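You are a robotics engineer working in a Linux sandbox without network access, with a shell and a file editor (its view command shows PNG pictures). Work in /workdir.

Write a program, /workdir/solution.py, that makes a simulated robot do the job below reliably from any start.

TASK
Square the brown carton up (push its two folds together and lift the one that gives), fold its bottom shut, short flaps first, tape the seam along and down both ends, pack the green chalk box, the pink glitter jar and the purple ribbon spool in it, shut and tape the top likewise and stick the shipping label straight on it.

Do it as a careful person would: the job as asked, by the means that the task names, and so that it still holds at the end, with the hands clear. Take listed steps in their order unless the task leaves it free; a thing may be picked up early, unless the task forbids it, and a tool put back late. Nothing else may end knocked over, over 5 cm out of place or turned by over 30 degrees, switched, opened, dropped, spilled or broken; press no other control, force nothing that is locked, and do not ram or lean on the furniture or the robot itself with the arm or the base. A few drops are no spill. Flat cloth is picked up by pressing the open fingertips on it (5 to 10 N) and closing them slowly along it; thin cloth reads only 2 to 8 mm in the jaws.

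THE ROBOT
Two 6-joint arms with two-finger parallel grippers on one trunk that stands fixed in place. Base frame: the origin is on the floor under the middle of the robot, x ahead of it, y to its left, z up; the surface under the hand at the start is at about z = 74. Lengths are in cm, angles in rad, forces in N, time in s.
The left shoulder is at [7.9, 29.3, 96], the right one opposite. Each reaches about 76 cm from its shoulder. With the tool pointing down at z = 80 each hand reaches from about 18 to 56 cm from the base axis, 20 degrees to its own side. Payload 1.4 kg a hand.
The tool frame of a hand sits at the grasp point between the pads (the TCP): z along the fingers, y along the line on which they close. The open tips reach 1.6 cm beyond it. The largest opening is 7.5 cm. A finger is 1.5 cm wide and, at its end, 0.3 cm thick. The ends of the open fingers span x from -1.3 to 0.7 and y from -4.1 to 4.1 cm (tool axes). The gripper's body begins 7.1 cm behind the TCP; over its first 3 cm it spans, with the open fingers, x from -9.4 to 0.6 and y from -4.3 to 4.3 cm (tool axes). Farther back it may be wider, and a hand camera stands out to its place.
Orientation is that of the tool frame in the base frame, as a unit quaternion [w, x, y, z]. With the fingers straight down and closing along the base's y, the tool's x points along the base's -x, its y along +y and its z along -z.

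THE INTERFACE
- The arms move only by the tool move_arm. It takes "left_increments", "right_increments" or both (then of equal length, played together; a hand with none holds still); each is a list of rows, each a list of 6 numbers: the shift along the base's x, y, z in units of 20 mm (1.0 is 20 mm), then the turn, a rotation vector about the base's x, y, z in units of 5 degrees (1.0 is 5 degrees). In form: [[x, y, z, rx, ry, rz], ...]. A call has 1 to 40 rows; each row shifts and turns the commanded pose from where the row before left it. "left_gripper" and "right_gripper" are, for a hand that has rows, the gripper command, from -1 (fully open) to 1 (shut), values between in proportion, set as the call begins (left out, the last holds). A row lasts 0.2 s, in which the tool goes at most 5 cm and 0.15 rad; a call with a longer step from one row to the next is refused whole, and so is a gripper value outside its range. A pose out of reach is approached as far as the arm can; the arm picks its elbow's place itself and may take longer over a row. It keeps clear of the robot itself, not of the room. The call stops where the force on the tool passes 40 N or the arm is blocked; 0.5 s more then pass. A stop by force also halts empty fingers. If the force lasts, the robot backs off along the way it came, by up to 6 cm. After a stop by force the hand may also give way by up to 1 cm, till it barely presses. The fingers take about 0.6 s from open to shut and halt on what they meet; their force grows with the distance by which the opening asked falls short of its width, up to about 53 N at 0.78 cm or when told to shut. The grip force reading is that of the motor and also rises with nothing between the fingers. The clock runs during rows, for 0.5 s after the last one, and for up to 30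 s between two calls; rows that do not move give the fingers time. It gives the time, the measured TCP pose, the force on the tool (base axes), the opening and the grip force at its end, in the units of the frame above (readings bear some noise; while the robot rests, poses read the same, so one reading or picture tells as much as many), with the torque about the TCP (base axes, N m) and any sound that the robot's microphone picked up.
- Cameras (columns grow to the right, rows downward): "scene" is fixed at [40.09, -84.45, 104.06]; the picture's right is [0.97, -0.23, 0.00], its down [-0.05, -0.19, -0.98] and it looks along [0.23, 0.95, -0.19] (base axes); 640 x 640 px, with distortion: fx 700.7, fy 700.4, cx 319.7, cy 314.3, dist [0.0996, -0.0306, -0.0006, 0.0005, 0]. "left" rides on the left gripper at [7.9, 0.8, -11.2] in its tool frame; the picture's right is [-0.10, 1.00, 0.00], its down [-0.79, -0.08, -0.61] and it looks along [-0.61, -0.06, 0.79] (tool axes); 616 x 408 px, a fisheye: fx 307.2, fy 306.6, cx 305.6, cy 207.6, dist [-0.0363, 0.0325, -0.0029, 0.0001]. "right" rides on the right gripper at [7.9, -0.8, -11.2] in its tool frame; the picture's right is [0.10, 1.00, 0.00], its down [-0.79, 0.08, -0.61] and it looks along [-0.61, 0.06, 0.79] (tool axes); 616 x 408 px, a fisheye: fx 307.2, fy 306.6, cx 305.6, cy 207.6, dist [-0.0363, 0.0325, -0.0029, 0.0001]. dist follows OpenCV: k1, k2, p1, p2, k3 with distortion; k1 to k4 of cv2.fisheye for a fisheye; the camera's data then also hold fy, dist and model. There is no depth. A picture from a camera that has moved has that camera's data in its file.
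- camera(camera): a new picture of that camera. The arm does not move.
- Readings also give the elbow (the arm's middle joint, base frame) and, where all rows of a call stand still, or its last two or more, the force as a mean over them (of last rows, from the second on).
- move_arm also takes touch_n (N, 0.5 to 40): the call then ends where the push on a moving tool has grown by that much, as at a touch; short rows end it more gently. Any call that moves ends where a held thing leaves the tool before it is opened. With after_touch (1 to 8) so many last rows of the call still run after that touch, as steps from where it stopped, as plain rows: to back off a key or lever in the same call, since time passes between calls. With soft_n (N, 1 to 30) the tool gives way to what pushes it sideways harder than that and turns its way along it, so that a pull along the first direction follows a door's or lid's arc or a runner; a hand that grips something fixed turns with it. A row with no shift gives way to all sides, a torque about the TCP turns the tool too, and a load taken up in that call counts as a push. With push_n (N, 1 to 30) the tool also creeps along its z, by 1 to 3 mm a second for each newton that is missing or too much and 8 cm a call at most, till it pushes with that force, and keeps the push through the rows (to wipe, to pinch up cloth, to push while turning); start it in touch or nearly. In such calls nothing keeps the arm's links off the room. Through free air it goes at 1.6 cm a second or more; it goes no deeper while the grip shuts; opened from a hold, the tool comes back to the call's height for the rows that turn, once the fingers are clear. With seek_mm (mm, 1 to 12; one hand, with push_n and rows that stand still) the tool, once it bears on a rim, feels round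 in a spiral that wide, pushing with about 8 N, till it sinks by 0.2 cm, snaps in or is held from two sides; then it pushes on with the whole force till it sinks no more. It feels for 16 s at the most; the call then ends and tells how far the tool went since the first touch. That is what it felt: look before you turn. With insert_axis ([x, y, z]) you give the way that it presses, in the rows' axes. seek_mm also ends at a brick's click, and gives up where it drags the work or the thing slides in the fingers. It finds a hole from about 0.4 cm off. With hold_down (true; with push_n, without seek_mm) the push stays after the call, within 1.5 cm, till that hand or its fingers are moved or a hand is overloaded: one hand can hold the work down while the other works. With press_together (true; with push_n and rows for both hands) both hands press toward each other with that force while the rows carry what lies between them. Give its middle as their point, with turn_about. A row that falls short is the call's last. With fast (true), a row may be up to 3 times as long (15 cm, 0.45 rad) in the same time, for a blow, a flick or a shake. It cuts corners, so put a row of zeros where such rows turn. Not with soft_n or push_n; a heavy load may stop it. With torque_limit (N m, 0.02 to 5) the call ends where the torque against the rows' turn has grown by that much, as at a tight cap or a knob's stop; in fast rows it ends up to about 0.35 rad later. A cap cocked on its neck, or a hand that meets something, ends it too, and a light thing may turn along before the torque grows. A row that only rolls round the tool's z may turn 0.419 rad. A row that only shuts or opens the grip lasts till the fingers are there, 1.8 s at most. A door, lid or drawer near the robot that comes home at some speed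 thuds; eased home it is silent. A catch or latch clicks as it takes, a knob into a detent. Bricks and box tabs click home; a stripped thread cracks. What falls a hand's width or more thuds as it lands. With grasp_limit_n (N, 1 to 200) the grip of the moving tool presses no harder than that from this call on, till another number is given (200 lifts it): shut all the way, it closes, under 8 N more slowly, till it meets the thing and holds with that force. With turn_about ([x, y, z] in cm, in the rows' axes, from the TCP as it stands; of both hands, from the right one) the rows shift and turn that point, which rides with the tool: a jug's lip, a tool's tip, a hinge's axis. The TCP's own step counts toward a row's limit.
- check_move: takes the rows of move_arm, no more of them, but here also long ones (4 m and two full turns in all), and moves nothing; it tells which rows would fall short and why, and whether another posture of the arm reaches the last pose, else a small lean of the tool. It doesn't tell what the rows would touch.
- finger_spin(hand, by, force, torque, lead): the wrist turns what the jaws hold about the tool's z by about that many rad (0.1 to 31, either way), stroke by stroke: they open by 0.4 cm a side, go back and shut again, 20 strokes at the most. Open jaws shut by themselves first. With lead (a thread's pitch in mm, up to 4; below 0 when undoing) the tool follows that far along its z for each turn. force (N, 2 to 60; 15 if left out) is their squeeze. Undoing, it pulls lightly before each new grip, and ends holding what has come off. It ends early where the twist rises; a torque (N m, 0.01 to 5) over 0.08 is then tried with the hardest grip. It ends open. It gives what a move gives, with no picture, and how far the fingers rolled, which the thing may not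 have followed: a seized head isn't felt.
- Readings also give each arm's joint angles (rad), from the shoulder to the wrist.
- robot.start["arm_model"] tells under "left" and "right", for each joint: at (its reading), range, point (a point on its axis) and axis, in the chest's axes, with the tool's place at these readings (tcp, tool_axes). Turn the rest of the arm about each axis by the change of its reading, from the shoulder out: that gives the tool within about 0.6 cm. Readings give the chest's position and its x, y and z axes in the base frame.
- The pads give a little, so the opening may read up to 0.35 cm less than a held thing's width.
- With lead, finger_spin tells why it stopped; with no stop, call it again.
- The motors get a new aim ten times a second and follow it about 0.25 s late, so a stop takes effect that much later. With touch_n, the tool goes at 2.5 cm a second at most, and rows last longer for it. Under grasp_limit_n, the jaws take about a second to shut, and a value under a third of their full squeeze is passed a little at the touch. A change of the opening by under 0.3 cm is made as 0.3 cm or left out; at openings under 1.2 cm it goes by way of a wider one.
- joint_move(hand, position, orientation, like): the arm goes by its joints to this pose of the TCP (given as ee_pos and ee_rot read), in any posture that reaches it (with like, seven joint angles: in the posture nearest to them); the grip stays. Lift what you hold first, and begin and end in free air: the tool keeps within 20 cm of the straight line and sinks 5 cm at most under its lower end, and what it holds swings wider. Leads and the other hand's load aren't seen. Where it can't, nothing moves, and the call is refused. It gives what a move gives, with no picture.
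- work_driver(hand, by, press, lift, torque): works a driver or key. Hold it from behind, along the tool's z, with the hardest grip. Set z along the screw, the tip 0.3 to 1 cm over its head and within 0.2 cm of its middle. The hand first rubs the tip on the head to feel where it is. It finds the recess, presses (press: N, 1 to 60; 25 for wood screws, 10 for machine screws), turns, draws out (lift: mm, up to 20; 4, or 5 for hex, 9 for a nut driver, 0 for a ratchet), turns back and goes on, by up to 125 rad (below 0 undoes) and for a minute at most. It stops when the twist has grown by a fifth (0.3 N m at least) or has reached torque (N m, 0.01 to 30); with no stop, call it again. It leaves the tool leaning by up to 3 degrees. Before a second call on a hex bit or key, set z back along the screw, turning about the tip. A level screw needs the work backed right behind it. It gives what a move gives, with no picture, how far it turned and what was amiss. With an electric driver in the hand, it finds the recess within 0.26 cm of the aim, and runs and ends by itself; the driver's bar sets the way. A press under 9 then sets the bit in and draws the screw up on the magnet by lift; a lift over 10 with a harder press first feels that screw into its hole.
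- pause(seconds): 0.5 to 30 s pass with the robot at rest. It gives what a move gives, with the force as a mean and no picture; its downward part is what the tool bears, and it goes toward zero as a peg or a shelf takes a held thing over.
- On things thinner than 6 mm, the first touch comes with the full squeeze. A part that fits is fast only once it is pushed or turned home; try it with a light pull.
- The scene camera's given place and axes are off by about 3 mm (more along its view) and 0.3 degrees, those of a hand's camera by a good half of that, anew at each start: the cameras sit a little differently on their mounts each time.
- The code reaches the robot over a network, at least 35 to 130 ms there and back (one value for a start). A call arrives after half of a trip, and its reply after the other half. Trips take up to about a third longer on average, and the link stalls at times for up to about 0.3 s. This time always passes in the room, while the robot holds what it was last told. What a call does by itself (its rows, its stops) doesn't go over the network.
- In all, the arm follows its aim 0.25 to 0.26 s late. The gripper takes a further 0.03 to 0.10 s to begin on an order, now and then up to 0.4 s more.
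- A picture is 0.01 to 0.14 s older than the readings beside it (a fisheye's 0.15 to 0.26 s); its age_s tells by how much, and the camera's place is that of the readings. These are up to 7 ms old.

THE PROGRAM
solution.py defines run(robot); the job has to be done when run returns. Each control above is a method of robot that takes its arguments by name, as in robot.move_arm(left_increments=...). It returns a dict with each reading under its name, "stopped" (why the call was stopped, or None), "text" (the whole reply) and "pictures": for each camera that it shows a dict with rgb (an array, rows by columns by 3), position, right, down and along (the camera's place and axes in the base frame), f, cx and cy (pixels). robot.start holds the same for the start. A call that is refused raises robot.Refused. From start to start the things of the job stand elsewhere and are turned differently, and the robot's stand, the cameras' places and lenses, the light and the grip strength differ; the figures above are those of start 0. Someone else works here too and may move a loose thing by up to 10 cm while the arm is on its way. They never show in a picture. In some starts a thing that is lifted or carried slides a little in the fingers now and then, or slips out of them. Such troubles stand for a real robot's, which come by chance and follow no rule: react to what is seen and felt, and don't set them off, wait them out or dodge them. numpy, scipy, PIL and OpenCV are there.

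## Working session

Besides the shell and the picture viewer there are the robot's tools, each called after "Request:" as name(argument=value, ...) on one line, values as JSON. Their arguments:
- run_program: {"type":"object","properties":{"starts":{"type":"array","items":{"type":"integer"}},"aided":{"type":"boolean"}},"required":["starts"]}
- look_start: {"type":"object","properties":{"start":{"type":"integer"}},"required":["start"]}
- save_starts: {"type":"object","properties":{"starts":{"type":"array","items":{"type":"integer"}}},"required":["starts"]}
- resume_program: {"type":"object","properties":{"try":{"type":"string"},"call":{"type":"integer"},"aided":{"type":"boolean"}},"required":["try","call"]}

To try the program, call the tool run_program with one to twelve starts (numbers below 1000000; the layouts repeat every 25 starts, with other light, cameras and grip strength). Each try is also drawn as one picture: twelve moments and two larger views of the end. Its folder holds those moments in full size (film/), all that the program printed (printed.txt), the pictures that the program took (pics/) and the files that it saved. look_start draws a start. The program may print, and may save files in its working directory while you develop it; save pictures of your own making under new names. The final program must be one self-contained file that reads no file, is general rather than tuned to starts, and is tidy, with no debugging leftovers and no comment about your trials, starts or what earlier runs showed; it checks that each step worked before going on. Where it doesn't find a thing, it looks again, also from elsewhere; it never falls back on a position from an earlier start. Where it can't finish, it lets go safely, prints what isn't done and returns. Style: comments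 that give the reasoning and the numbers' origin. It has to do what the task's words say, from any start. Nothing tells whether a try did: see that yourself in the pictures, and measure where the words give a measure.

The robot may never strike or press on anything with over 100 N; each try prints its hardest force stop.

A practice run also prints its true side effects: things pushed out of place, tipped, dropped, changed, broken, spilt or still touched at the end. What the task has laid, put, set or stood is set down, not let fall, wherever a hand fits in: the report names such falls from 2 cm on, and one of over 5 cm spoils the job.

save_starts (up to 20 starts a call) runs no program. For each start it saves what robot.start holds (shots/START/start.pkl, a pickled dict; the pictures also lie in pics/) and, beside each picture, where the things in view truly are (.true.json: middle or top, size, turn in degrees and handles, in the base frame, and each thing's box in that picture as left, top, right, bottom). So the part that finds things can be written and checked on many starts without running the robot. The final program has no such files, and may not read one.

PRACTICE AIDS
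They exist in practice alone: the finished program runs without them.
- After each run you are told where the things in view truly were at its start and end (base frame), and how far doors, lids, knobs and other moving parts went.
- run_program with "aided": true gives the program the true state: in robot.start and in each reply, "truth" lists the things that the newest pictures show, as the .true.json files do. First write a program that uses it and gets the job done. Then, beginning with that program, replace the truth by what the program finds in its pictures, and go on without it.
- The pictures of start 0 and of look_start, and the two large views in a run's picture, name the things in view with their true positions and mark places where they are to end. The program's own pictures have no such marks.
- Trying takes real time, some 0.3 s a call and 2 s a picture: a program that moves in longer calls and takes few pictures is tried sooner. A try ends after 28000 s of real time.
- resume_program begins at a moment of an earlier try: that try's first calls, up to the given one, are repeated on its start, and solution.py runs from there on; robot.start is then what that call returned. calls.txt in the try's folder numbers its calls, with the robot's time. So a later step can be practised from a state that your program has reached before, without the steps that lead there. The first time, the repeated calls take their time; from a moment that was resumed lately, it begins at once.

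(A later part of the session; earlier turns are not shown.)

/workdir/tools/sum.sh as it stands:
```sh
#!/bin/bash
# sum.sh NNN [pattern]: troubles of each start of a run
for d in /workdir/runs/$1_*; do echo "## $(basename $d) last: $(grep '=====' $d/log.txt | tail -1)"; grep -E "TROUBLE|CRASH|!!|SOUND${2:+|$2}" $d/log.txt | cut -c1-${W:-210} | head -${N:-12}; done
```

Request:
run_program(starts=[200,211,153,169,175,161,166,167], aided=true)

```text
start 200: the program ran to its end; ended at 1342 s after 676 calls; force stops 0; side effects: none; picture: runs/127_start200/film.png
truly, at the start (base frame, cm): brown carton middle [55.9, -9.8, 74.2], turned -179.0 degrees; green chalk box middle [38.4, 12.1, 75.2], turned -21.0 degrees; brown carton inside top [55.8, -5.4, 81.3], turned -179.0 degrees; pink glitter jar middle [42.3, 25.2, 75.8], turned -174.0 degrees; purple ribbon spool middle [49.7, 12.1, 75.4], turned 71.0 degrees; shipping label middle [58.8, 17.5, 81.5], turned -90.0 degrees; brown carton right wall middle [38.9, -10.3, 74.4], turned to 2.0 degrees (shut 90.0, open 0.0); brown carton back wall middle [41.9, -10.2, 75.1], turned to 178.0 degrees (shut 90.0, open 0.0); brown carton right top flap middle [39.1, -18.5, 74.4], turned to -0.0 degrees (shut 90.0, open 0.0); brown carton back top flap middle [42.1, -18.8, 75.1], turned to 0.0 degrees (shut 90.0, open 0.0); brown carton right bottom flap middle [38.7, -2.0, 74.4], turned to -0.0 degrees (shut 90.0, open 0.0); brown carton back bottom flap middle [41.7, -1.6, 75.1], turned to 0.0 degrees (shut 90.0, open 0.0); label feeder middle [62.1, 17.5, 77.7], turned -90.0 degrees; brown carton front top flap middle [56.1, -18.5, 74.2], turned to 0.0 degrees (shut 90.0, open 0.0); brown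 carton front bottom flap middle [55.7, -1.2, 74.2], turned to 0.0 degrees (shut 90.0, open 0.0); brown carton left wall middle [58.9, -9.8, 74.8], turned to 2.0 degrees (shut 90.0, open 0.0)
truly, at the end (base frame, cm): brown carton middle [54.1, -13.6, 79.2], turned -48.0 degrees; shipping label middle [46.3, -20.7, 84.5], turned -140.0 degrees; blue tape gun middle [51.6, -50.4, 76.9], turned 10.0 degrees; brown carton back wall middle [43.5, -23.3, 79.2], turned to 90.9 degrees (shut 90.0, open 0.0); brown carton back top flap middle [46.2, -21.0, 84.3], turned to 90.1 degrees (shut 90.0, open 0.0); brown carton right top flap middle [53.2, -23.4, 83.9], turned to 89.9 degrees (shut 90.0, open 0.0)
truly, parts that move: brown carton right wall turns from 90 (shut) to 0 (open) degrees: 2 at the start, 2 to 92.4 on the way, 89.1 at the end; brown carton back wall turns from 90 (shut) to 0 (open) degrees: 178 at the start, 45 to 178 on the way, 90.9 at the end; brown carton right top flap turns from 90 (shut) to 0 (open) degrees: -0 at the start, -0.1 to 136.7 on the way, 89.9 at the end; brown carton back top flap turns from 90 (shut) to 0 (open) degrees: 0 at the start, -1.8 to 90.3 on the way, 90.1 at the end; brown carton right bottom flap turns from 90 (shut) to 0 (open) degrees: -0 at the start, -0 to 140.8 on the way, 89.7 at the end; brown carton back bottom flap turns from 90 (shut) to 0 (open) degrees: 0 at the start, -13.9 to 90.4 on the way, 90 at the end; brown carton front top flap turns from 90 (shut) to 0 (open) degrees: 0 at the start, -10.1 to 90.3 on the way, 90.2 at the end; brown carton front bottom flap turns from 90 (shut) to 0 (open) degrees: 0 at the start, -1.5 to 90.4 on the way, 90 at the end
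The carton is packed, taped and labelled.

start 211: the program ran to its end; ended at 890 s after 419 calls; force stops 0; side effects: none; picture: runs/127_start211/film.png
truly, at the start (base frame, cm): brown carton middle [51.3, -29.6, 74.2], turned -106.0 degrees; green chalk box middle [47.2, 1.6, 75.2], turned 97.0 degrees; brown carton inside top [47.0, -28.4, 81.3], turned -106.0 degrees; pink glitter jar middle [37.7, -6.1, 75.8], turned -144.0 degrees; purple ribbon spool middle [56.2, 16.0, 75.4], turned -109.0 degrees; shipping label middle [63.7, -2.5, 81.5], turned -122.0 degrees; brown carton left bottom flap middle [44.2, -24.4, 74.8], turned to 0.0 degrees (shut 90.0, open 0.0); brown carton front bottom flap middle [43.0, -27.2, 74.2], turned to 0.0 degrees (shut 90.0, open 0.0); brown carton back bottom flap middle [39.1, -40.6, 75.1], turned to 0.0 degrees (shut 90.0, open 0.0); brown carton left wall middle [52.2, -26.7, 74.8], turned to 2.0 degrees (shut 90.0, open 0.0); brown carton right bottom flap middle [38.7, -43.6, 74.4], turned to -0.0 degrees (shut 90.0, open 0.0); brown carton back wall middle [47.4, -43.0, 75.1], turned to 178.0 degrees (shut 90.0, open 0.0); brown carton left top flap middle [60.1, -29.0, 74.8], turned to 0.0 degrees (shut 90.0, open 0.0); brown carton front top flap middle [59.6, -32.0, 74.2], turned to 0.0 degrees (shut 90.0, open 0.0); brown carton back top flap middle [55.7, -45.4, 75.1], turned to 0.0 degrees (shut 90.0, open 0.0); label feeder middle [66.5, -4.3, 77.7], turned -122.0 degrees
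truly, at the end (base frame, cm): brown carton middle [47.2, -5.3, 79.2], turned -119.0 degrees; green chalk box middle [47.7, 15.7, 75.2], turned 82.0 degrees; brown carton inside top [41.0, -1.8, 74.8], turned -119.0 degrees; pink glitter jar middle [39.9, 22.0, 75.8], turned -124.0 degrees; purple ribbon spool middle [56.2, 16.0, 75.4], turned -109.0 degrees; shipping label middle [63.7, -2.5, 81.5], turned -122.0 degrees; blue tape gun middle [61.5, -61.1, 76.9], turned 33.0 degrees; brown carton right top flap middle [35.9, -10.8, 87.5], turned to 0.0 degrees (shut 90.0, open 0.0)
truly, parts that move: brown carton left bottom flap turns from 90 (shut) to 0 (open) degrees: 0 at the start, 0 to 147.2 on the way, 89.8 at the end; brown carton front bottom flap turns from 90 (shut) to 0 (open) degrees: 0 at the start, -1.6 to 90.3 on the way, 90.2 at the end; brown carton back bottom flap turns from 90 (shut) to 0 (open) degrees: 0 at the start, -19.5 to 90.3 on the way, 89.9 at the end; brown carton left wall turns from 90 (shut) to 0 (open) degrees: 2 at the start, 2 to 135 on the way, 88.8 at the end; brown carton right bottom flap turns from 90 (shut) to 0 (open) degrees: -0 at the start, -0 to 144 on the way, 89.8 at the end; brown carton back wall turns from 90 (shut) to 0 (open) degrees: 178 at the start, 45 to 178 on the way, 91.2 at the end; brown carton left top flap turns from 90 (shut) to 0 (open) degrees: 0 at the start, 0 to 0 on the way, 0 at the end; brown carton front top flap turns from 90 (shut) to 0 (open) degrees: 0 at the start, 0 to 4.1 on the way, 1.1 at the end
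Could not pack it: found no place for the chalk box
Could not pack it: found no place for the chalk box
Could not pack it: found no place for the chalk box
Could not pack it: found no place for the chalk box
Not done: pack it, fold its top, tape its top, stick the label on

start 153: the program ran to its end; ended at 1270 s after 643 calls; force stops 0; side effects: none; picture: runs/127_start153/film.png
truly, at the start (base frame, cm): brown carton middle [41.6, -13.3, 74.2], turned -56.0 degrees; green chalk box middle [45.4, 30.8, 75.2], turned 19.0 degrees; brown carton inside top [37.9, -15.9, 81.3], turned -56.0 degrees; pink glitter jar middle [52.0, 6.7, 75.8], turned -33.0 degrees; purple ribbon spool middle [39.3, 5.1, 75.4], turned -56.0 degrees; shipping label middle [60.6, 17.9, 81.5], turned -83.0 degrees; brown carton left bottom flap middle [33.1, -15.5, 74.8], turned to 0.0 degrees (shut 90.0, open 0.0); brown carton front bottom flap middle [34.5, -18.2, 74.2], turned to 0.0 degrees (shut 90.0, open 0.0); brown carton left wall middle [39.9, -10.9, 74.8], turned to 2.0 degrees (shut 90.0, open 0.0); brown carton back bottom flap middle [42.4, -29.8, 75.1], turned to 0.0 degrees (shut 90.0, open 0.0); brown carton left top flap middle [46.7, -6.2, 74.8], turned to 0.0 degrees (shut 90.0, open 0.0); brown carton front top flap middle [48.7, -8.5, 74.2], turned to 0.0 degrees (shut 90.0, open 0.0); brown carton back wall middle [49.5, -24.9, 75.1], turned to 178.0 degrees (shut 90.0, open 0.0); brown carton right bottom flap middle [44.4, -32.0, 74.4], turned to -0.0 degrees (shut 90.0, open 0.0); brown carton right wall middle [51.2, -27.4, 74.4], turned to 2.0 degrees (shut 90.0, open 0.0); brown carton back top flap middle [56.6, -20.0, 75.1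], turned to 0.0 degrees (shut 90.0, open 0.0)
truly, at the end (base frame, cm): brown carton middle [54.1, -8.4, 79.2], turned -43.0 degrees; shipping label middle [47.0, -15.8, 84.5], turned -133.0 degrees; blue tape gun middle [54.2, -50.4, 76.9], turned 30.0 degrees; brown carton back wall middle [44.5, -19.1, 79.2], turned to 90.8 degrees (shut 90.0, open 0.0); brown carton back top flap middle [47.0, -16.5, 84.3], turned to 90.2 degrees (shut 90.0, open 0.0); brown carton right top flap middle [54.2, -18.3, 83.9], turned to 89.9 degrees (shut 90.0, open 0.0)
truly, parts that move: brown carton left bottom flap turns from 90 (shut) to 0 (open) degrees: 0 at the start, 0 to 145.7 on the way, 89.7 at the end; brown carton front bottom flap turns from 90 (shut) to 0 (open) degrees: 0 at the start, -1.1 to 90.4 on the way, 90 at the end; brown carton left wall turns from 90 (shut) to 0 (open) degrees: 2 at the start, 2 to 135 on the way, 89.2 at the end; brown carton back bottom flap turns from 90 (shut) to 0 (open) degrees: 0 at the start, -16.4 to 90.4 on the way, 90 at the end; brown carton left top flap turns from 90 (shut) to 0 (open) degrees: 0 at the start, 0 to 145.9 on the way, 89.9 at the end; brown carton front top flap turns from 90 (shut) to 0 (open) degrees: 0 at the start, 0 to 90.3 on the way, 90.2 at the end; brown carton back wall turns from 90 (shut) to 0 (open) degrees: 178 at the start, 45 to 178 on the way, 90.8 at the end; brown carton right bottom flap turns from 90 (shut) to 0 (open) degrees: -0 at the start, -0 to 143 on the way, 89.7 at the end
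The carton is packed, taped and labelled.

start 169: the program ran to its end; ended at 1321 s after 652 calls; force stops 0; side effects: none; picture: runs/127_start169/film.png
truly, at the start (base frame, cm): brown carton middle [36.7, -6.5, 74.2], turned -87.0 degrees; green chalk box middle [42.1, 11.0, 75.2], turned -14.0 degrees; brown carton inside top [32.3, -6.7, 81.3], turned -87.0 degrees; pink glitter jar middle [35.6, 20.8, 75.8], turned -18.0 degrees; purple ribbon spool middle [32.4, 32.1, 75.4], turned 57.0 degrees; shipping label middle [55.8, 14.0, 81.5], turned -104.0 degrees; brown carton left bottom flap middle [28.4, -3.9, 74.8], turned to 0.0 degrees (shut 90.0, open 0.0); brown carton front bottom flap middle [28.1, -6.9, 74.2], turned to 0.0 degrees (shut 90.0, open 0.0); brown carton left wall middle [36.6, -3.5, 74.8], turned to 2.0 degrees (shut 90.0, open 0.0); brown carton back bottom flap middle [28.7, -20.9, 75.1], turned to 0.0 degrees (shut 90.0, open 0.0); brown carton left top flap middle [44.8, -3.2, 74.8], turned to 0.0 degrees (shut 90.0, open 0.0); brown carton back wall middle [37.4, -20.5, 75.1], turned to 178.0 degrees (shut 90.0, open 0.0); brown carton front top flap middle [45.4, -6.1, 74.2], turned to 0.0 degrees (shut 90.0, open 0.0); brown carton right bottom flap middle [29.3, -23.9, 74.4], turned to -0.0 degrees (shut 90.0, open 0.0); brown carton right wall middle [37.5, -23.5, 74.4], turned to 2.0 degrees (shut 90.0, open 0.0); brown carton back top flap middle [46.0, -20.1, 75.1], turned to 0.0 degrees (shut 90.0, open 0.0)
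truly, at the end (base frame, cm): brown carton middle [55.7, -9.5, 79.2], turned -47.0 degrees; shipping label middle [48.5, -16.6, 84.5], turned -136.0 degrees; blue tape gun middle [46.5, -47.4, 76.9], turned 1.0 degrees; brown carton back wall middle [45.5, -19.6, 79.2], turned to 91.7 degrees (shut 90.0, open 0.0); brown carton back top flap middle [48.1, -17.1, 84.3], turned to 90.1 degrees (shut 90.0, open 0.0)
truly, parts that move: brown carton left bottom flap turns from 90 (shut) to 0 (open) degrees: 0 at the start, 0 to 146.4 on the way, 89.7 at the end; brown carton front bottom flap turns from 90 (shut) to 0 (open) degrees: 0 at the start, -1.2 to 90.4 on the way, 90.1 at the end; brown carton left wall turns from 90 (shut) to 0 (open) degrees: 2 at the start, 2 to 135 on the way, 88.3 at the end; brown carton back bottom flap turns from 90 (shut) to 0 (open) degrees: 0 at the start, -15 to 90.3 on the way, 90 at the end; brown carton left top flap turns from 90 (shut) to 0 (open) degrees: 0 at the start, 0 to 145.8 on the way, 89.7 at the end; brown carton back wall turns from 90 (shut) to 0 (open) degrees: 178 at the start, 45 to 178 on the way, 91.7 at the end; brown carton front top flap turns from 90 (shut) to 0 (open) degrees: 0 at the start, 0 to 89.8 on the way, 89.8 at the end; brown carton right bottom flap turns from 90 (shut) to 0 (open) degrees: -0 at the start, -0 to 146.1 on the way, 89.7 at the end
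The carton is packed, taped and labelled.

start 175: the program ran to its end; ended at 1285 s after 642 calls; force stops 0; side effects: none; picture: runs/127_start175/film.png
truly, at the start (base frame, cm): green chalk box middle [38.4, 12.1, 75.2], turned -21.0 degrees; brown carton inside top [55.8, -5.4, 81.3], turned -179.0 degrees; pink glitter jar middle [42.3, 25.2, 75.8], turned -174.0 degrees; purple ribbon spool middle [49.7, 12.1, 75.4], turned 71.0 degrees; shipping label middle [58.8, 17.5, 81.5], turned -90.0 degrees; brown carton right wall middle [38.9, -10.3, 74.4], turned to 2.0 degrees (shut 90.0, open 0.0); brown carton back wall middle [41.9, -10.2, 75.1], turned to 178.0 degrees (shut 90.0, open 0.0); brown carton right top flap middle [39.1, -18.5, 74.4], turned to -0.0 degrees (shut 90.0, open 0.0); brown carton right bottom flap middle [38.7, -2.0, 74.4], turned to -0.0 degrees (shut 90.0, open 0.0); brown carton back top flap middle [42.1, -18.8, 75.1], turned to 0.0 degrees (shut 90.0, open 0.0); brown carton back bottom flap middle [41.7, -1.6, 75.1], turned to 0.0 degrees (shut 90.0, open 0.0); brown carton front top flap middle [56.1, -18.5, 74.2], turned to 0.0 degrees (shut 90.0, open 0.0); brown carton front bottom flap middle [55.7, -1.2, 74.2], turned to 0.0 degrees (shut 90.0, open 0.0); brown carton left wall middle [58.9, -9.8, 74.8], turned to 2.0 degrees (shut 90.0, open 0.0); brown carton left top flap middle [59.1, -18.0, 74.8], turned to 0.0 degrees (shut 90.0, open 0.0); brown carton left bottom flap middle [58.7, -1.5, 74.8], turned to 0.0 degrees (shut 90.0, open 0.0)
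truly, at the end (base frame, cm): brown carton middle [54.1, -11.8, 79.2], turned -47.0 degrees; shipping label middle [47.0, -18.9, 84.5], turned -136.0 degrees; blue tape gun middle [51.3, -50.2, 76.9], turned 10.0 degrees; brown carton back wall middle [43.7, -21.7, 79.2], turned to 90.9 degrees (shut 90.0, open 0.0); brown carton back top flap middle [46.3, -19.3, 84.3], turned to 90.1 degrees (shut 90.0, open 0.0); brown carton right top flap middle [53.4, -21.6, 83.9], turned to 89.9 degrees (shut 90.0, open 0.0)
truly, parts that move: brown carton right wall turns from 90 (shut) to 0 (open) degrees: 2 at the start, 2 to 135 on the way, 89.1 at the end; brown carton back wall turns from 90 (shut) to 0 (open) degrees: 178 at the start, 45 to 178 on the way, 90.9 at the end; brown carton right top flap turns from 90 (shut) to 0 (open) degrees: -0 at the start, -0.1 to 141.5 on the way, 89.9 at the end; brown carton right bottom flap turns from 90 (shut) to 0 (open) degrees: -0 at the start, -0.2 to 139.8 on the way, 89.7 at the end; brown carton back top flap turns from 90 (shut) to 0 (open) degrees: 0 at the start, -1.5 to 90.3 on the way, 90.1 at the end; brown carton back bottom flap turns from 90 (shut) to 0 (open) degrees: 0 at the start, -13 to 90.3 on the way, 90 at the end; brown carton front top flap turns from 90 (shut) to 0 (open) degrees: 0 at the start, -38.3 to 90.3 on the way, 90.2 at the end; brown carton front bottom flap turns from 90 (shut) to 0 (open) degrees: 0 at the start, -2.3 to 90.3 on the way, 90 at the end
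The carton is packed, taped and labelled.

start 161: the program ran to its end; ended at 1344 s after 676 calls; force stops 0; side effects: none; picture: runs/127_start161/film.png
truly, at the start (base frame, cm): brown carton middle [51.3, -29.6, 74.2], turned -106.0 degrees; green chalk box middle [47.2, 1.6, 75.2], turned 97.0 degrees; brown carton inside top [47.0, -28.4, 81.3], turned -106.0 degrees; pink glitter jar middle [37.7, -6.1, 75.8], turned -144.0 degrees; purple ribbon spool middle [56.2, 16.0, 75.4], turned -109.0 degrees; shipping label middle [63.7, -2.5, 81.5], turned -122.0 degrees; brown carton back bottom flap middle [39.1, -40.6, 75.1], turned to 0.0 degrees (shut 90.0, open 0.0); brown carton front bottom flap middle [43.0, -27.2, 74.2], turned to 0.0 degrees (shut 90.0, open 0.0); brown carton left bottom flap middle [44.2, -24.4, 74.8], turned to 0.0 degrees (shut 90.0, open 0.0); brown carton right bottom flap middle [38.7, -43.6, 74.4], turned to -0.0 degrees (shut 90.0, open 0.0); brown carton back wall middle [47.4, -43.0, 75.1], turned to 178.0 degrees (shut 90.0, open 0.0); brown carton left wall middle [52.2, -26.7, 74.8], turned to 2.0 degrees (shut 90.0, open 0.0); brown carton back top flap middle [55.7, -45.4, 75.1], turned to 0.0 degrees (shut 90.0, open 0.0); brown carton front top flap middle [59.6, -32.0, 74.2], turned to 0.0 degrees (shut 90.0, open 0.0); brown carton left top flap middle [60.1, -29.0, 74.8], turned to 0.0 degrees (shut 90.0, open 0.0); blue tape gun middle [61.3, -60.2, 76.9], turned 35.0 degrees
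truly, at the end (base frame, cm): brown carton middle [55.3, -12.8, 79.2], turned -44.0 degrees; shipping label middle [48.7, -20.7, 84.5], turned -135.0 degrees; brown carton back wall middle [45.8, -23.6, 79.2], turned to 92.8 degrees (shut 90.0, open 0.0); brown carton back top flap middle [48.3, -21.0, 84.3], turned to 90.1 degrees (shut 90.0, open 0.0); blue tape gun middle [60.9, -61.2, 76.9], turned 35.0 degrees; brown carton right top flap middle [55.2, -22.9, 83.9], turned to 89.9 degrees (shut 90.0, open 0.0)
truly, parts that move: brown carton back bottom flap turns from 90 (shut) to 0 (open) degrees: 0 at the start, -19.6 to 90.3 on the way, 90 at the end; brown carton front bottom flap turns from 90 (shut) to 0 (open) degrees: 0 at the start, -1.7 to 90.3 on the way, 90 at the end; brown carton left bottom flap turns from 90 (shut) to 0 (open) degrees: 0 at the start, 0 to 148.5 on the way, 89.7 at the end; brown carton right bottom flap turns from 90 (shut) to 0 (open) degrees: -0 at the start, -0 to 148.3 on the way, 89.7 at the end; brown carton back wall turns from 90 (shut) to 0 (open) degrees: 178 at the start, 45 to 178 on the way, 92.8 at the end; brown carton left wall turns from 90 (shut) to 0 (open) degrees: 2 at the start, 2 to 135 on the way, 87.2 at the end; brown carton back top flap turns from 90 (shut) to 0 (open) degrees: 0 at the start, -1.8 to 90.3 on the way, 90.1 at the end; brown carton front top flap turns from 90 (shut) to 0 (open) degrees: 0 at the start, -0.3 to 90.3 on the way, 90.2 at the end
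The carton is packed, taped and labelled.

start 166: the program ran to its end; ended at 1333 s after 650 calls; force stops 0; side effects: none; picture: runs/127_start166/film.png
truly, at the start (base frame, cm): brown carton middle [49.1, -18.8, 74.2], turned -25.0 degrees; green chalk box middle [47.6, 6.9, 75.2], turned 154.0 degrees; brown carton inside top [47.2, -22.9, 81.3], turned -25.0 degrees; pink glitter jar middle [42.6, 19.6, 75.8], turned 144.0 degrees; purple ribbon spool middle [60.7, -4.2, 75.4], turned 5.0 degrees; shipping label middle [57.7, 25.9, 81.5], turned -99.0 degrees; brown carton left bottom flap middle [42.9, -25.0, 74.8], turned to 0.0 degrees (shut 90.0, open 0.0); brown carton left wall middle [46.4, -17.5, 74.8], turned to 2.0 degrees (shut 90.0, open 0.0); brown carton front bottom flap middle [45.5, -26.6, 74.2], turned to 0.0 degrees (shut 90.0, open 0.0); brown carton left top flap middle [49.9, -10.1, 74.8], turned to 0.0 degrees (shut 90.0, open 0.0); brown carton front top flap middle [52.8, -11.0, 74.2], turned to 0.0 degrees (shut 90.0, open 0.0); brown carton back bottom flap middle [58.1, -32.6, 75.1], turned to 0.0 degrees (shut 90.0, open 0.0); brown carton back wall middle [61.8, -24.8, 75.1], turned to 178.0 degrees (shut 90.0, open 0.0); brown carton right bottom flap middle [61.0, -33.5, 74.4], turned to -0.0 degrees (shut 90.0, open 0.0); brown carton back top flap middle [65.5, -16.9, 75.1], turned to 0.0 degrees (shut 90.0, open 0.0); brown carton right top flap middle [68.0, -18.6, 74.4], turned to -0.0 degrees (shut 90.0, open 0.0)
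truly, at the end (base frame, cm): brown carton middle [55.5, -10.2, 79.2], turned -43.0 degrees; shipping label middle [48.3, -17.5, 84.5], turned -133.0 degrees; blue tape gun middle [54.9, -54.0, 76.9], turned 22.0 degrees; brown carton back wall middle [45.8, -20.8, 79.2], turned to 91.1 degrees (shut 90.0, open 0.0); brown carton back top flap middle [48.3, -18.3, 84.3], turned to 90.2 degrees (shut 90.0, open 0.0)
truly, parts that move: brown carton left bottom flap turns from 90 (shut) to 0 (open) degrees: 0 at the start, 0 to 144.8 on the way, 89.7 at the end; brown carton left wall turns from 90 (shut) to 0 (open) degrees: 2 at the start, 2 to 135 on the way, 88.9 at the end; brown carton front bottom flap turns from 90 (shut) to 0 (open) degrees: 0 at the start, -1.4 to 90.3 on the way, 90 at the end; brown carton left top flap turns from 90 (shut) to 0 (open) degrees: 0 at the start, 0 to 145.2 on the way, 89.9 at the end; brown carton front top flap turns from 90 (shut) to 0 (open) degrees: 0 at the start, -0.1 to 90.3 on the way, 90.2 at the end; brown carton back bottom flap turns from 90 (shut) to 0 (open) degrees: 0 at the start, -10.1 to 90.3 on the way, 90 at the end; brown carton back wall turns from 90 (shut) to 0 (open) degrees: 178 at the start, 45 to 178 on the way, 91.1 at the end; brown carton right bottom flap turns from 90 (shut) to 0 (open) degrees: -0 at the start, -0.1 to 143.5 on the way, 89.7 at the end
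The carton is packed, taped and labelled.

start 167: the program ran to its end; ended at 1378 s after 695 calls; force stops 0; side effects: none; picture: runs/127_start167/film.png
truly, at the start (base frame, cm): green chalk box middle [34.8, 24.7, 75.2], turned -21.0 degrees; brown carton inside top [53.9, -8.9, 81.3], turned -169.0 degrees; pink glitter jar middle [50.2, 23.0, 75.8], turned -36.0 degrees; purple ribbon spool middle [46.3, 6.7, 75.4], turned -54.0 degrees; shipping label middle [58.8, 17.5, 81.5], turned -90.0 degrees; brown carton right bottom flap middle [36.5, -8.3, 74.4], turned to -0.0 degrees (shut 90.0, open 0.0); brown carton right wall middle [38.0, -16.4, 74.4], turned to 2.0 degrees (shut 90.0, open 0.0); brown carton back wall middle [40.9, -15.8, 75.1], turned to 178.0 degrees (shut 90.0, open 0.0); brown carton back bottom flap middle [39.4, -7.3, 75.1], turned to 0.0 degrees (shut 90.0, open 0.0); brown carton right top flap middle [39.5, -24.5, 74.4], turned to -0.0 degrees (shut 90.0, open 0.0); brown carton back top flap middle [42.5, -24.3, 75.1], turned to 0.0 degrees (shut 90.0, open 0.0); brown carton front bottom flap middle [53.1, -4.8, 74.2], turned to 0.0 degrees (shut 90.0, open 0.0); brown carton left bottom flap middle [56.1, -4.6, 74.8], turned to 0.0 degrees (shut 90.0, open 0.0); brown carton left wall middle [57.7, -12.7, 74.8], turned to 2.0 degrees (shut 90.0, open 0.0); brown carton front top flap middle [56.3, -21.7, 74.2], turned to 0.0 degrees (shut 90.0, open 0.0); brown carton left top flap middle [59.2, -20.8, 74.8], turned to 0.0 degrees (shut 90.0, open 0.0)
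truly, at the end (base frame, cm): brown carton middle [55.1, -10.1, 79.2], turned -43.0 degrees; shipping label middle [48.4, -18.0, 84.5], turned -134.0 degrees; blue tape gun middle [51.3, -49.9, 76.9], turned 10.0 degrees; brown carton back wall middle [45.5, -20.8, 79.2], turned to 91.0 degrees (shut 90.0, open 0.0); brown carton back top flap middle [47.9, -18.2, 84.3], turned to 90.1 degrees (shut 90.0, open 0.0)
truly, parts that move: brown carton right bottom flap turns from 90 (shut) to 0 (open) degrees: -0 at the start, -0 to 135.9 on the way, 89.7 at the end; brown carton right wall turns from 90 (shut) to 0 (open) degrees: 2 at the start, 2 to 135 on the way, 89 at the end; brown carton back wall turns from 90 (shut) to 0 (open) degrees: 178 at the start, 45 to 178 on the way, 91 at the end; brown carton back bottom flap turns from 90 (shut) to 0 (open) degrees: 0 at the start, -21.5 to 90.3 on the way, 90 at the end; brown carton right top flap turns from 90 (shut) to 0 (open) degrees: -0 at the start, -0.1 to 133.1 on the way, 89.8 at the end; brown carton back top flap turns from 90 (shut) to 0 (open) degrees: 0 at the start, -1.4 to 90.4 on the way, 90.1 at the end; brown carton front bottom flap turns from 90 (shut) to 0 (open) degrees: 0 at the start, -3.9 to 90.3 on the way, 90 at the end; brown carton left bottom flap turns from 90 (shut) to 0 (open) degrees: 0 at the start, 0 to 144.8 on the way, 89.7 at the end
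Could not pack it: stopped in row 4 (left hand): the arm was blocked (hand on something outside); the commanded pose is now the measured one
The carton is packed, taped and labelled.
```

```bash
cd /workdir; ls runs | tail -12; tools/sum.sh 127 | tail -60
```

```text
123_start211
124_start211
125_start211
126_start211
127_start153
127_start161
127_start166
127_start167
127_start169
127_start175
127_start200
127_start211
## 127_start153 last: ===== 12 END
## 127_start161 last: ===== 12 END
## 127_start166 last: ===== 12 END
## 127_start167 last: ===== 12 END
TROUBLE stopped in row 4 (left hand): the arm was blocked (hand on something outside); the commanded pose is now the measured one ['pack_item:take_item(rig, "left", name, PACKING_LEA', 'take_item:grip = close_i
## 127_start169 last: ===== 12 END
## 127_start175 last: ===== 12 END
## 127_start200 last: ===== 12 END
## 127_start211 last: ===== 12 END
TROUBLE found no place for the chalk box ['clear_item:raise Trouble(f"found no place for the {']
TROUBLE found no place for the chalk box ['clear_item:raise Trouble(f"found no place for the {']
TROUBLE found no place for the chalk box ['clear_item:raise Trouble(f"found no place for the {']
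TROUBLE found no place for the chalk box ['clear_item:raise Trouble(f"found no place for the {']
```

```bash
cd /workdir; cat src/80_plan.py
```

```text
# ---------------------------------------------------------------- where to work
# Each stage needs both arms in certain poses round the carton. Its place is chosen so that these
# are in easy reach and clear of the feeder and the leaflet; loose things in the way are moved.

STAYING = "feeder", "label", "leaflet"


def dots(block):
    """A block as points, for measuring its distance from other blocks."""
    pose, half = block
    points = np.array(list(product(*[np.linspace(-h, h, int(h / 2) + 2) for h in half])))
    return np.column_stack([pose(points), np.zeros(len(points))])


def on_table(rig, points):
    """How far the outermost of the points is inside the table's edges."""
    return (TABLE_HALF - np.abs(rig.things["table"].inv()(points)[:, :2])).min()


def judge(rig, tools, solids):
    """For tools (side, pose, the hand's balls) and solid blocks: how well they fit in, as for ease
    but less a little for each loose thing in the way, and the balls that they take up."""
    margin = 10 * min(rig.margin(side, pose) for side, pose, _ in tools)
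    if margin < 0:
        return margin - 9, None
    arms = np.vstack([arm_balls(side, inverse(side, pose)[0], hand)[:-4] for side, pose, hand in tools])
    swept = np.vstack([arms, *map(dots, solids)])
    room = min(to_block(swept, *rig.room[name]) for name in STAYING)
    room = min(from_trunk(arms), max(room, (room + 1) / 2))  # a thing may be grazed; the robot refuses to graze itself
    crowd = sum(to_block(swept, *rig.room[name]) < 1.5 for name in ("gun", *ITEMS) if name in rig.room)
    return min(margin, room / 2, 1.2) - 0.08 * crowd, swept


def choose(what, options):
    """options: (score, balls, place). The best place and its balls."""
    _, swept, place = max(options, key=lambda option: option[0], default=(0, None, None))
    if swept is None:
        raise Trouble(f"there is no room to {what}")
    note("  place to", what, numbers_of(place), _)  # DEV
    return place, swept


def work_needs(place, sealed):
    """What shutting the bottom and turning the carton over takes, or, once that is sealed, the top and the label."""
    hand, carton = hand_balls(4), Carton(place)
    carton.lying, carton.sealed = False, sealed
    lid, with_gun = carton.lid(), np.vstack([hand, placed(WORK_GRIP.inv(), GUN_BALLS)])
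    left = [*(long_flap_tool(g, angle) for g in (1, -1) for angle in (0, 76)),
            BRACES[0], holding_tool(0, 34), holding_tool(7.5, 34)]
    tools = [("left", lid @ pose, hand) for pose in left]
    tools += [(side, lid @ short_flap_tool(side, angle), hand) for side in SIDES for angle in (0, OVERBEND)]
    tools += [("right", lid @ gun_tool(*at), with_gun)
              for at in ((-15, TAIL, -10), (-AT_WALL, 1, -10), (AT_WALL, TAIL, 55), (15, 3, 27))]
    if sealed:
        tools += [("left", lid @ pinched(x, LABEL_Y, 1) @ label_grip(0), hand) for x in (3, 8)]
        tools += [("right", lid @ thumb(x, 0), hand) for x in (-3.5, 3.5)]
    else:
        for carton.lying in (False, True):
            tools += [(side, pose @ pivot_grip(side, carton.lying, out), hand)
                      for side in SIDES for pose in turning_way(carton, place)[::3] for out in (0, 3)]
    return tools, [(place + 9 * Z, vec(HALF[0], HALF[1] if sealed else 12, 9))]


def choose_work(rig, sealed):
    """The seam points at the left arm, at about 137 degrees: only then do gun and left hand pass each other."""
    options, peeling, best = [], list(peelings(rig)), vec(50, -14.5) if sealed else vec(46.5, -13)
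    for dx, dy, yaw in product(np.arange(-4, 4.1, 1), np.arange(-6, 6.1, 1.5), (134, 137, 140)):
        place = flat(*best + (dx, dy), yaw)
        score, swept = judge(rig, *work_needs(place, sealed))
        if sealed:
            score -= 0.6 * max(0, 0.6 - best_peeling(rig, peeling, place)[0])
        overhang = max(0, 0.5 - on_table(rig, place(cuboid(-HALF, HALF))))
        options.append((score - 0.3 * overhang - 0.03 * np.hypot(dx, dy) - 0.02 * abs(yaw - 137), swept, place))
    return choose("fold and tape", options)


def open_block(place):
    """The block that the carton takes up with its bottom shut and its top open."""
    return place + 8.7 * Z, vec(*HALF[:2], 8.7)


def choose_packing(rig, works):
    options, hand = [], hand_balls(6)
    for x, y, yaw in product(range(36, 52, 2), range(-12, 5, 2), range(30, 80, 10)):
        place = flat(x, y, yaw)
        tools = [("left", place @ pose + h * Z, hand) for pose in PACKED.values() for h in (0, 11)]
        if min(rig.margin(*tool[:2]) for tool in tools) > 0:
            way = [work.toward(place, t) for work in works for t in (0.33, 0.67, 1)]
            tools += [("right", max((pose @ grip for grip in flap_grips(HALF[2] + CREASE)[::5]),
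                                    key=lambda tool: rig.margin("right", tool)), hand)
                      for pose in way[:4]]
            score, swept = judge(rig, tools, map(open_block, way[:5]))
            overhang = max(0, 2.5 - on_table(rig, place(cuboid(-HALF, HALF) / 2)))
            score = score - 0.3 * overhang - 0.01 * np.hypot(x - 42, y + 4) - 0.003 * abs(yaw - 50)
            options.append((score, swept, place))
    return choose("pack", options)


def squaring_needs(place):
    tools = [("left", place @ fold_tool("left", FOLD + out, up), hand_balls(0))
             for out, up in ((0, 0), (0.9, -0.5), (0.9, 3.5), (4, 1), (8, 10))]
    tools += [("right", place @ fold_tool("right", -FOLD - 0.9, up), hand_balls(1)) for up in (-0.5, 3.5)]
    tools += [("right", place @ rising_fold(angle), hand_balls(3)) for angle in (45, 90, 125)]
    return tools, [block_at("flat carton", place), (place @ Pose((12, 0, 11)), vec(14, 12.1, 3.5))]


def free_spots(rig, swept, blocks):
    """Places for a thing to pack, clear of swept and the blocks. The table's near left corner
    comes first: there may be little room."""
    corner = rig.things["table"]((6 - TABLE_HALF[0], TABLE_HALF[1] - 6, 0))
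    for x, y in sorted(product(range(24, 62, 2), range(-24, 46, 2)),
                       key=lambda at: np.hypot(at[0] - max(corner[0], 32), at[1] - min(corner[1], 32))):
        spot = vec(x, y, TABLE + 1.5, 2.6)[None]
        if (on_table(rig, spot[:, :3]) > 4 and min(to_block(spot, *block) for block in blocks) > 3
                and (swept is None or to_balls(swept, spot) > 2)):
            yield x, y


def choose_squaring(rig, work, needed):
    """The raised fold must be on the robot's right; the less the carton has to be slid, the better."""
    now, options = rig.things["flat carton"], []
    grid = product(range(42, 56, 3), range(-31, -6, 3), (numbers_of(now)[2], *range(70, 126, 11)))
    for place in [now] + [flat(*numbers) for numbers in grid]:
        tools, solids = squaring_needs(place)
        if on_table(rig, place(np.array([X, -X]) * (FOLD + 1))) > 2 and place.R[1, 0] > 0.8:
            solids += [block_at("flat carton", pose) for pose in sliding_way(now, place)[1:-1]]
            score, swept = judge(rig, tools, solids)
            if swept is not None and place is not now:  # sliding may end a little off
                ends = [place + 1.5 * off for off in (X, -X, Y, -Y)] + [place @ Pose(R=rot(Z, off)) for off in (4, -4)]
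                score = min(score, 0.6 + min(judge(rig, *squaring_needs(end))[0] for end in ends))
            # The robot may take an arm for blocked once a joint yields by some 0.2 rad.
            strain = max(np.abs(torques(side, inverse(side, pose)[0], 16 * place.R[:, 0], TIP) / STIFFNESS)[:4].max()
                         for side, pose, _ in tools[::5])
            score -= 5 * max(0, strain - 0.14)
            shift, turn = np.linalg.norm(place.p - now.p), np.linalg.norm(log(place.R @ now.R.T))
            options.append((score - 0.01 * shift - 0.1 * turn - 0.1 * (shift > 1) - 0.1 * (turn > 0.01), swept, place))
    # Of these the best from which the carton can be stood up, and which leaves the things room (15 spots each).
    fit_for = []
    for score, swept, place in sorted(options, key=lambda option: -option[0]):
        if swept is None or score < max([option[0] for option in fit_for], default=-9):
            break
        way = standing_way(rig, Carton(place @ Pose(SQUARED * X)), work)
        if way:
            stand_score, more = judge(rig, [(way[0], pose, hand_balls(6)) for pose in way[1][::4]], [])
            swept = swept if more is None else np.vstack([swept, more])
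            spots = free_spots(rig, np.vstack([swept, needed]), [rig.room[name] for name in STAYING])
            room = sum(y > -10 for _, y in spots)
            fit_for.append((score + min(0, stand_score - 0.5) + 0.03 * min(0, room - 50), swept, place))
    return choose("square the carton", fit_for)


def gun_places(rig, swept, grips):
    """Options, as for choose, to lay the gun clear of swept where it can be taken in those grips."""
    for x, y, yaw in product(range(38, 75, 3), range(-70, -39, 3), range(-24, 100, 12)):
        place = flat(x, y, yaw) @ Pose(-BLOCKS["gun"][0].p * (1, 1, 0))
        score, more = judge(rig, [("right", place @ grip + h * Z, hand_balls(6)) for grip in grips for h in (0, 5)],
                            [block_at("gun", place)])
        if more is not None:
            # It lies on its side plate; the handle may stand out over the table's edge.
            support = on_table(rig, place(np.array([(0, 0, 0), (-10.5, 11.7, 0), (-16, 3.4, 0)]))) / 4
            score = min(score, to_block(swept, *block_at("gun", place)) / 2, support)
            yield score - 0.005 * np.linalg.norm(place.p - rig.things["gun"].p), more, place


def clear_item(rig, name, swept, packing, needed):
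    """Moves a thing till its place has the best grade to be had, which must be the needed one at least:
    1 if the left hand reaches it, 2 if it is also clear of swept, 3 if it can be packed from there
    while the carton stands at packing."""
    def grade(pose, least=0):
        clear, later = to_block(swept, *block_at(name, pose)) > 1.5, copy(rig)
        later.room = {**rig.room, "carton": open_block(packing)}
        if clear and handiest(later, "left", name, pose, PACKING_LEANS)[0] > 0.6:
            return 3
        return 1 + clear if least <= 1 + clear and handiest(rig, "left", name, pose, MOVING_LEANS)[0] > 0.3 else 0

    def places(side, grip, least):
        others = [block for other, block in rig.room.items() if other != name]
        for spot, yaw in product(free_spots(rig, swept if least > 1 else None, others), range(0, 360, 20)):
            pose = flat(*spot, yaw)
            if (grip_ease(rig, side, name, pose @ grip) > 0.6 and grade(plain(name, pose), least) >= least
                    and min(to_block(dots(block_at(name, pose)), *block) for block in others) > 2):
                yield pose

    def better(side, grip):
        return next((place for least in range(3, grade(rig.things[name]), -1)
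                     for place in places(side, grip, least)), None)

    for _ in range(4):
        ways = {side: handiest(rig, side, name, rig.things[name], MOVING_LEANS) for side in SIDES}
        side = "left" if ways["left"][0] > min(0.3, ways["right"][0]) else "right"
        if not better(side, ways[side][1]):
            break
        grip = take_item(rig, side, name, MOVING_LEANS)
        place = better(side, grip) or rig.things[name]
        note("  moves", name, side, numbers_of(rig.things[name]), numbers_of(place), grade(place))  # DEV
        set_down(rig, side, place)
    if grade(rig.things[name]) < needed:
        raise Trouble(f"found no place for the {name}")
```

```bash
cd /workdir; cat src/90_main.py
```

```text
# ---------------------------------------------------------------- the job
# Each step looks at what is there and does what is still missing, so it can be taken again.

class Job:
    def __init__(self, rig):
        self.rig, self.carton = rig, None

    def look_round(self):
        survey(self.rig)

    def make_room(self):
        rig = self.rig
        self.works, working = zip(*(choose_work(rig, sealed) for sealed in (False, True)))
        self.packing, packing = choose_packing(rig, self.works)
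        self.swept = np.vstack([*working, packing])
        self.squaring, squaring = choose_squaring(rig, self.works[0], self.swept)
        everything = np.vstack([self.swept, squaring, dots(rig.room["flat carton"])])
        # The nearest things first: they may bar the way to the others.
        for name in sorted(ITEMS, key=lambda name: np.hypot(*(rig.things[name].p[:2] - (6, 30)))):
            clear_item(rig, name, everything, self.packing, 2)
        # The gun is turned on the table for the working grip; at once if it is in the way anyhow.
        grip = carry_grip(rig, rig.things["gun"])
        self.stage, _ = choose("lay the gun", gun_places(rig, self.swept, (grip, WORK_GRIP)))
        if to_block(squaring, *rig.room["gun"]) < 1.5:
            both = [option for option in gun_places(rig, everything, (grip, WORK_GRIP)) if option[0] > 0.85]
            grips = [other for other in CARRY_GRIPS if other is grip
                     or min(rig.margin("right", place @ other) for place in (rig.things["gun"], self.stage)) > 0.15]
            aside, _ = choose("lay the gun aside",
                              both or [option for grip in grips for option in gun_places(rig, everything, [grip])])
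            self.stage = aside if both else self.stage
            move_gun(rig, aside)

    def square(self):
        rig = self.rig
        if "flat carton" in rig.room:
            for _ in range(8):
                now = measure_flat(rig)
                least = 0.1 if alike(now, self.squaring, 0.8, 3) else 0.4  # sliding gets it no nearer than that
                if alike(now, self.squaring, 2.2, 7) and judge(rig, *squaring_needs(now))[0] > least:
                    break
                drag_flat(rig, self.squaring)
            else:
                raise Trouble("the flat carton does not slide into place")
            self.carton = square_up(rig)
        see_carton(rig, self.carton)

    def lift_or_slide(self, home):
        """Stands the lying carton up by a flap; where no hand can do that, slides it toward home."""
        rig, carton = self.rig, self.carton
        # All the way from the work place to the packing place is clear.
        for place in (self.works[0].toward(self.packing, t) for t in (0, 0.33, 0.67, 1)):
            if way := standing_way(rig, carton, place):
                stand_up(rig, carton, place, *way)
                break
        else:
            drag_lying(rig, carton, home)
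        see_carton(rig, carton)

    def stand(self):
        for _ in range(4):
            if not self.carton.lying:
                return
            self.lift_or_slide(self.squaring @ Pose(SQUARED * X))
        raise Trouble("the carton still lies")

    def bring(self, place, cm, degrees):
        """Carries the open carton to place; each try may leave it a little more off."""
        for slack in (1, 1, 1.3, 1.6, 2):
            if alike(self.carton.place, place, slack * cm, slack * degrees):
                return
            carry_carton(self.rig, self.carton, place)
            see_carton(self.rig, self.carton)
        raise Trouble("the carton does not come to stand where it should")

    def align(self):
        """With its long flaps bent the carton cannot be carried, but pushed back to its heading."""
        for _ in range(3):
            turn = heading(self.carton.place.R.T @ self.works[self.carton.sealed].R[:, 0])
            if abs(turn) < 8:
                return
            nudge(self.rig, self.carton, np.clip(turn, -20, 20))
            see_carton(self.rig, self.carton)

    def fold(self):
        rig, carton = self.rig, self.carton
        for _ in range(7):
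            if carton.flaps[2:].max() < 20:
                self.bring(self.works[carton.sealed], 1.8, 4)
            else:
                self.align()
            if carton.flaps[:2].min() < 60:
                fold_short(rig, carton)
            elif carton.flaps[2:].min() < 30:  # the open fingers reach over the edge of one that leans so far
                crease_long(rig, carton, -1 if carton.flaps[3] < 30 else 1)
            else:
                return
            see_carton(rig, carton)
        raise Trouble("the flaps do not stay folded")

    def tape(self):
        rig, carton = self.rig, self.carton
        self.fold()  # a failed try may have bent a flap back
        park(rig, "left")
        move_gun(rig, self.stage)
        take_gun(rig, lambda gun: WORK_GRIP)
        tape_seam(rig, carton)
        lay_gun(rig, self.stage)
        views = see_carton(rig, carton)
        dump_views(f'tape{int(carton.sealed)}.pkl', views, carton=carton)  # DEV
        if carton.flaps[2:].min() < 70:
            raise Trouble("the tape does not hold the flaps")
        check_tape(views, carton)
        carton.flaps[:], carton.taped = 90, True

    def turn_over(self):
        rig, carton = self.rig, self.carton
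        halfway = self.works[0] @ Pose(-3 * Y)  # it lies 3 cm beyond the work place, so as to end there
        for _ in range(6):
            if carton.sealed and not carton.lying:
                return
            if carton.lying and not alike(carton.place, halfway, 5, 15):  # both hands cannot get at it there
                self.lift_or_slide(halfway)
            else:
                if not carton.lying:
                    self.align()
                quarter_turn(rig, carton, self.works[0] if carton.lying else halfway)
                see_carton(rig, carton)
        raise Trouble("the carton does not turn over")

    def pack(self):
        rig, carton = self.rig, self.carton
        for name in ITEMS:
            # A thing that has slipped from the fingers over the carton's opening is in it, too.
            if name in rig.room and (np.abs(carton.place.inv()(rig.things[name].p))[:2] > HALF[:2] - 2).any():
                self.bring(self.packing, 2.5, 8)
                if handiest(rig, "left", name, rig.things[name], MOVING_LEANS)[0] < 0.6:  # the carton bars the way
                    self.bring(self.works[1], 2.5, 8)
                    clear_item(rig, name, self.swept, self.packing, 2)
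                    self.bring(self.packing, 2.5, 8)
                clear_item(rig, name, dots(rig.room["carton"]), carton.place, 3)
                pack_item(rig, name, carton)
                see_carton(rig, carton)
            rig.room.pop(name, None)

    def label(self):
        rig, carton = self.rig, self.carton
        if not carton.labelled:
            if not rig.arms["left"].holds:
                self.align()
                take_label(rig, carton)
            lay_label(rig, carton)
        press_label(rig, carton)

    def tidy(self):
        rig = self.rig
        park(rig, "left")
        if "gun" in rig.homes:
            home = dots(block_at("gun", rig.homes["gun"]))
            if any(to_block(home, *block) < 0 for name, block in rig.room.items() if "carton" in name):
                raise Trouble("the carton is in the gun's place")
            move_gun(rig, rig.homes["gun"])
        park(rig, "right")

    def let_go(self):
        """After trouble: frees the hands, puts back what they carry and takes them out of the way."""
        rig = self.rig
        back_off(rig)
        for side, arm in rig.arms.items():
            name = arm.holds and arm.holds[0]
            if name == "gun" and abs(rig.gap(side) - HANDLE) < 0.4:
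                lay_gun(rig, rig.things[name])
            elif name in ITEMS and holding(rig, side, name):
                set_down(rig, side, rig.things[name])
            elif name and name != "label":
                # It has slipped out, and is looked for from under the hand on.
                fallen = rig.where(side) @ arm.holds[1].inv()
                put(rig, name, flat(*numbers_of(fallen)))
                arm.empty()
        for side in SIDES:
            park(rig, side)


STEPS = [("find the things", Job.look_round), ("make room", Job.make_room), ("square the carton", Job.square),
         ("stand it up", Job.stand), ("fold its bottom", Job.fold), ("tape its bottom", Job.tape),
         ("turn it over", Job.turn_over), ("pack it", Job.pack), ("fold its top", Job.fold), ("tape its top", Job.tape),
         ("stick the label on", Job.label), ("put the gun back", Job.tidy)]


def take_step(job, what, step):
    """Tries a step up to four times, letting go and looking at the carton anew after each failure."""
    # A fit or a choice that has nothing to go on raises one of the last three.
    troubles = Trouble, job.rig.robot.Refused, ValueError, LookupError, cv2.error
    for attempt in range(4):
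        try:
            if attempt and job.carton:
                see_carton(job.rig, job.carton)
            step(job)
            step_note(job, what)  # DEV
            return True
        except troubles as trouble:
            print(f"Could not {what}: {trouble}")
            trouble_note(trouble)  # DEV
        for _ in range(3):
            with suppress(*troubles):
                job.let_go()
                break
    return False


def work(job, steps):
    """Takes the steps till one fails; the last, which tidies up, in any case."""
    *steps, last = steps
    while steps and take_step(job, *steps[0]):
        del steps[0]
    if not take_step(job, *last):
        steps.append(last)
    print("Not done: " + ", ".join(what for what, _ in steps) if steps else "The carton is packed, taped and labelled.")


def run(robot):
    work(Job(Rig(robot)), STEPS)
```

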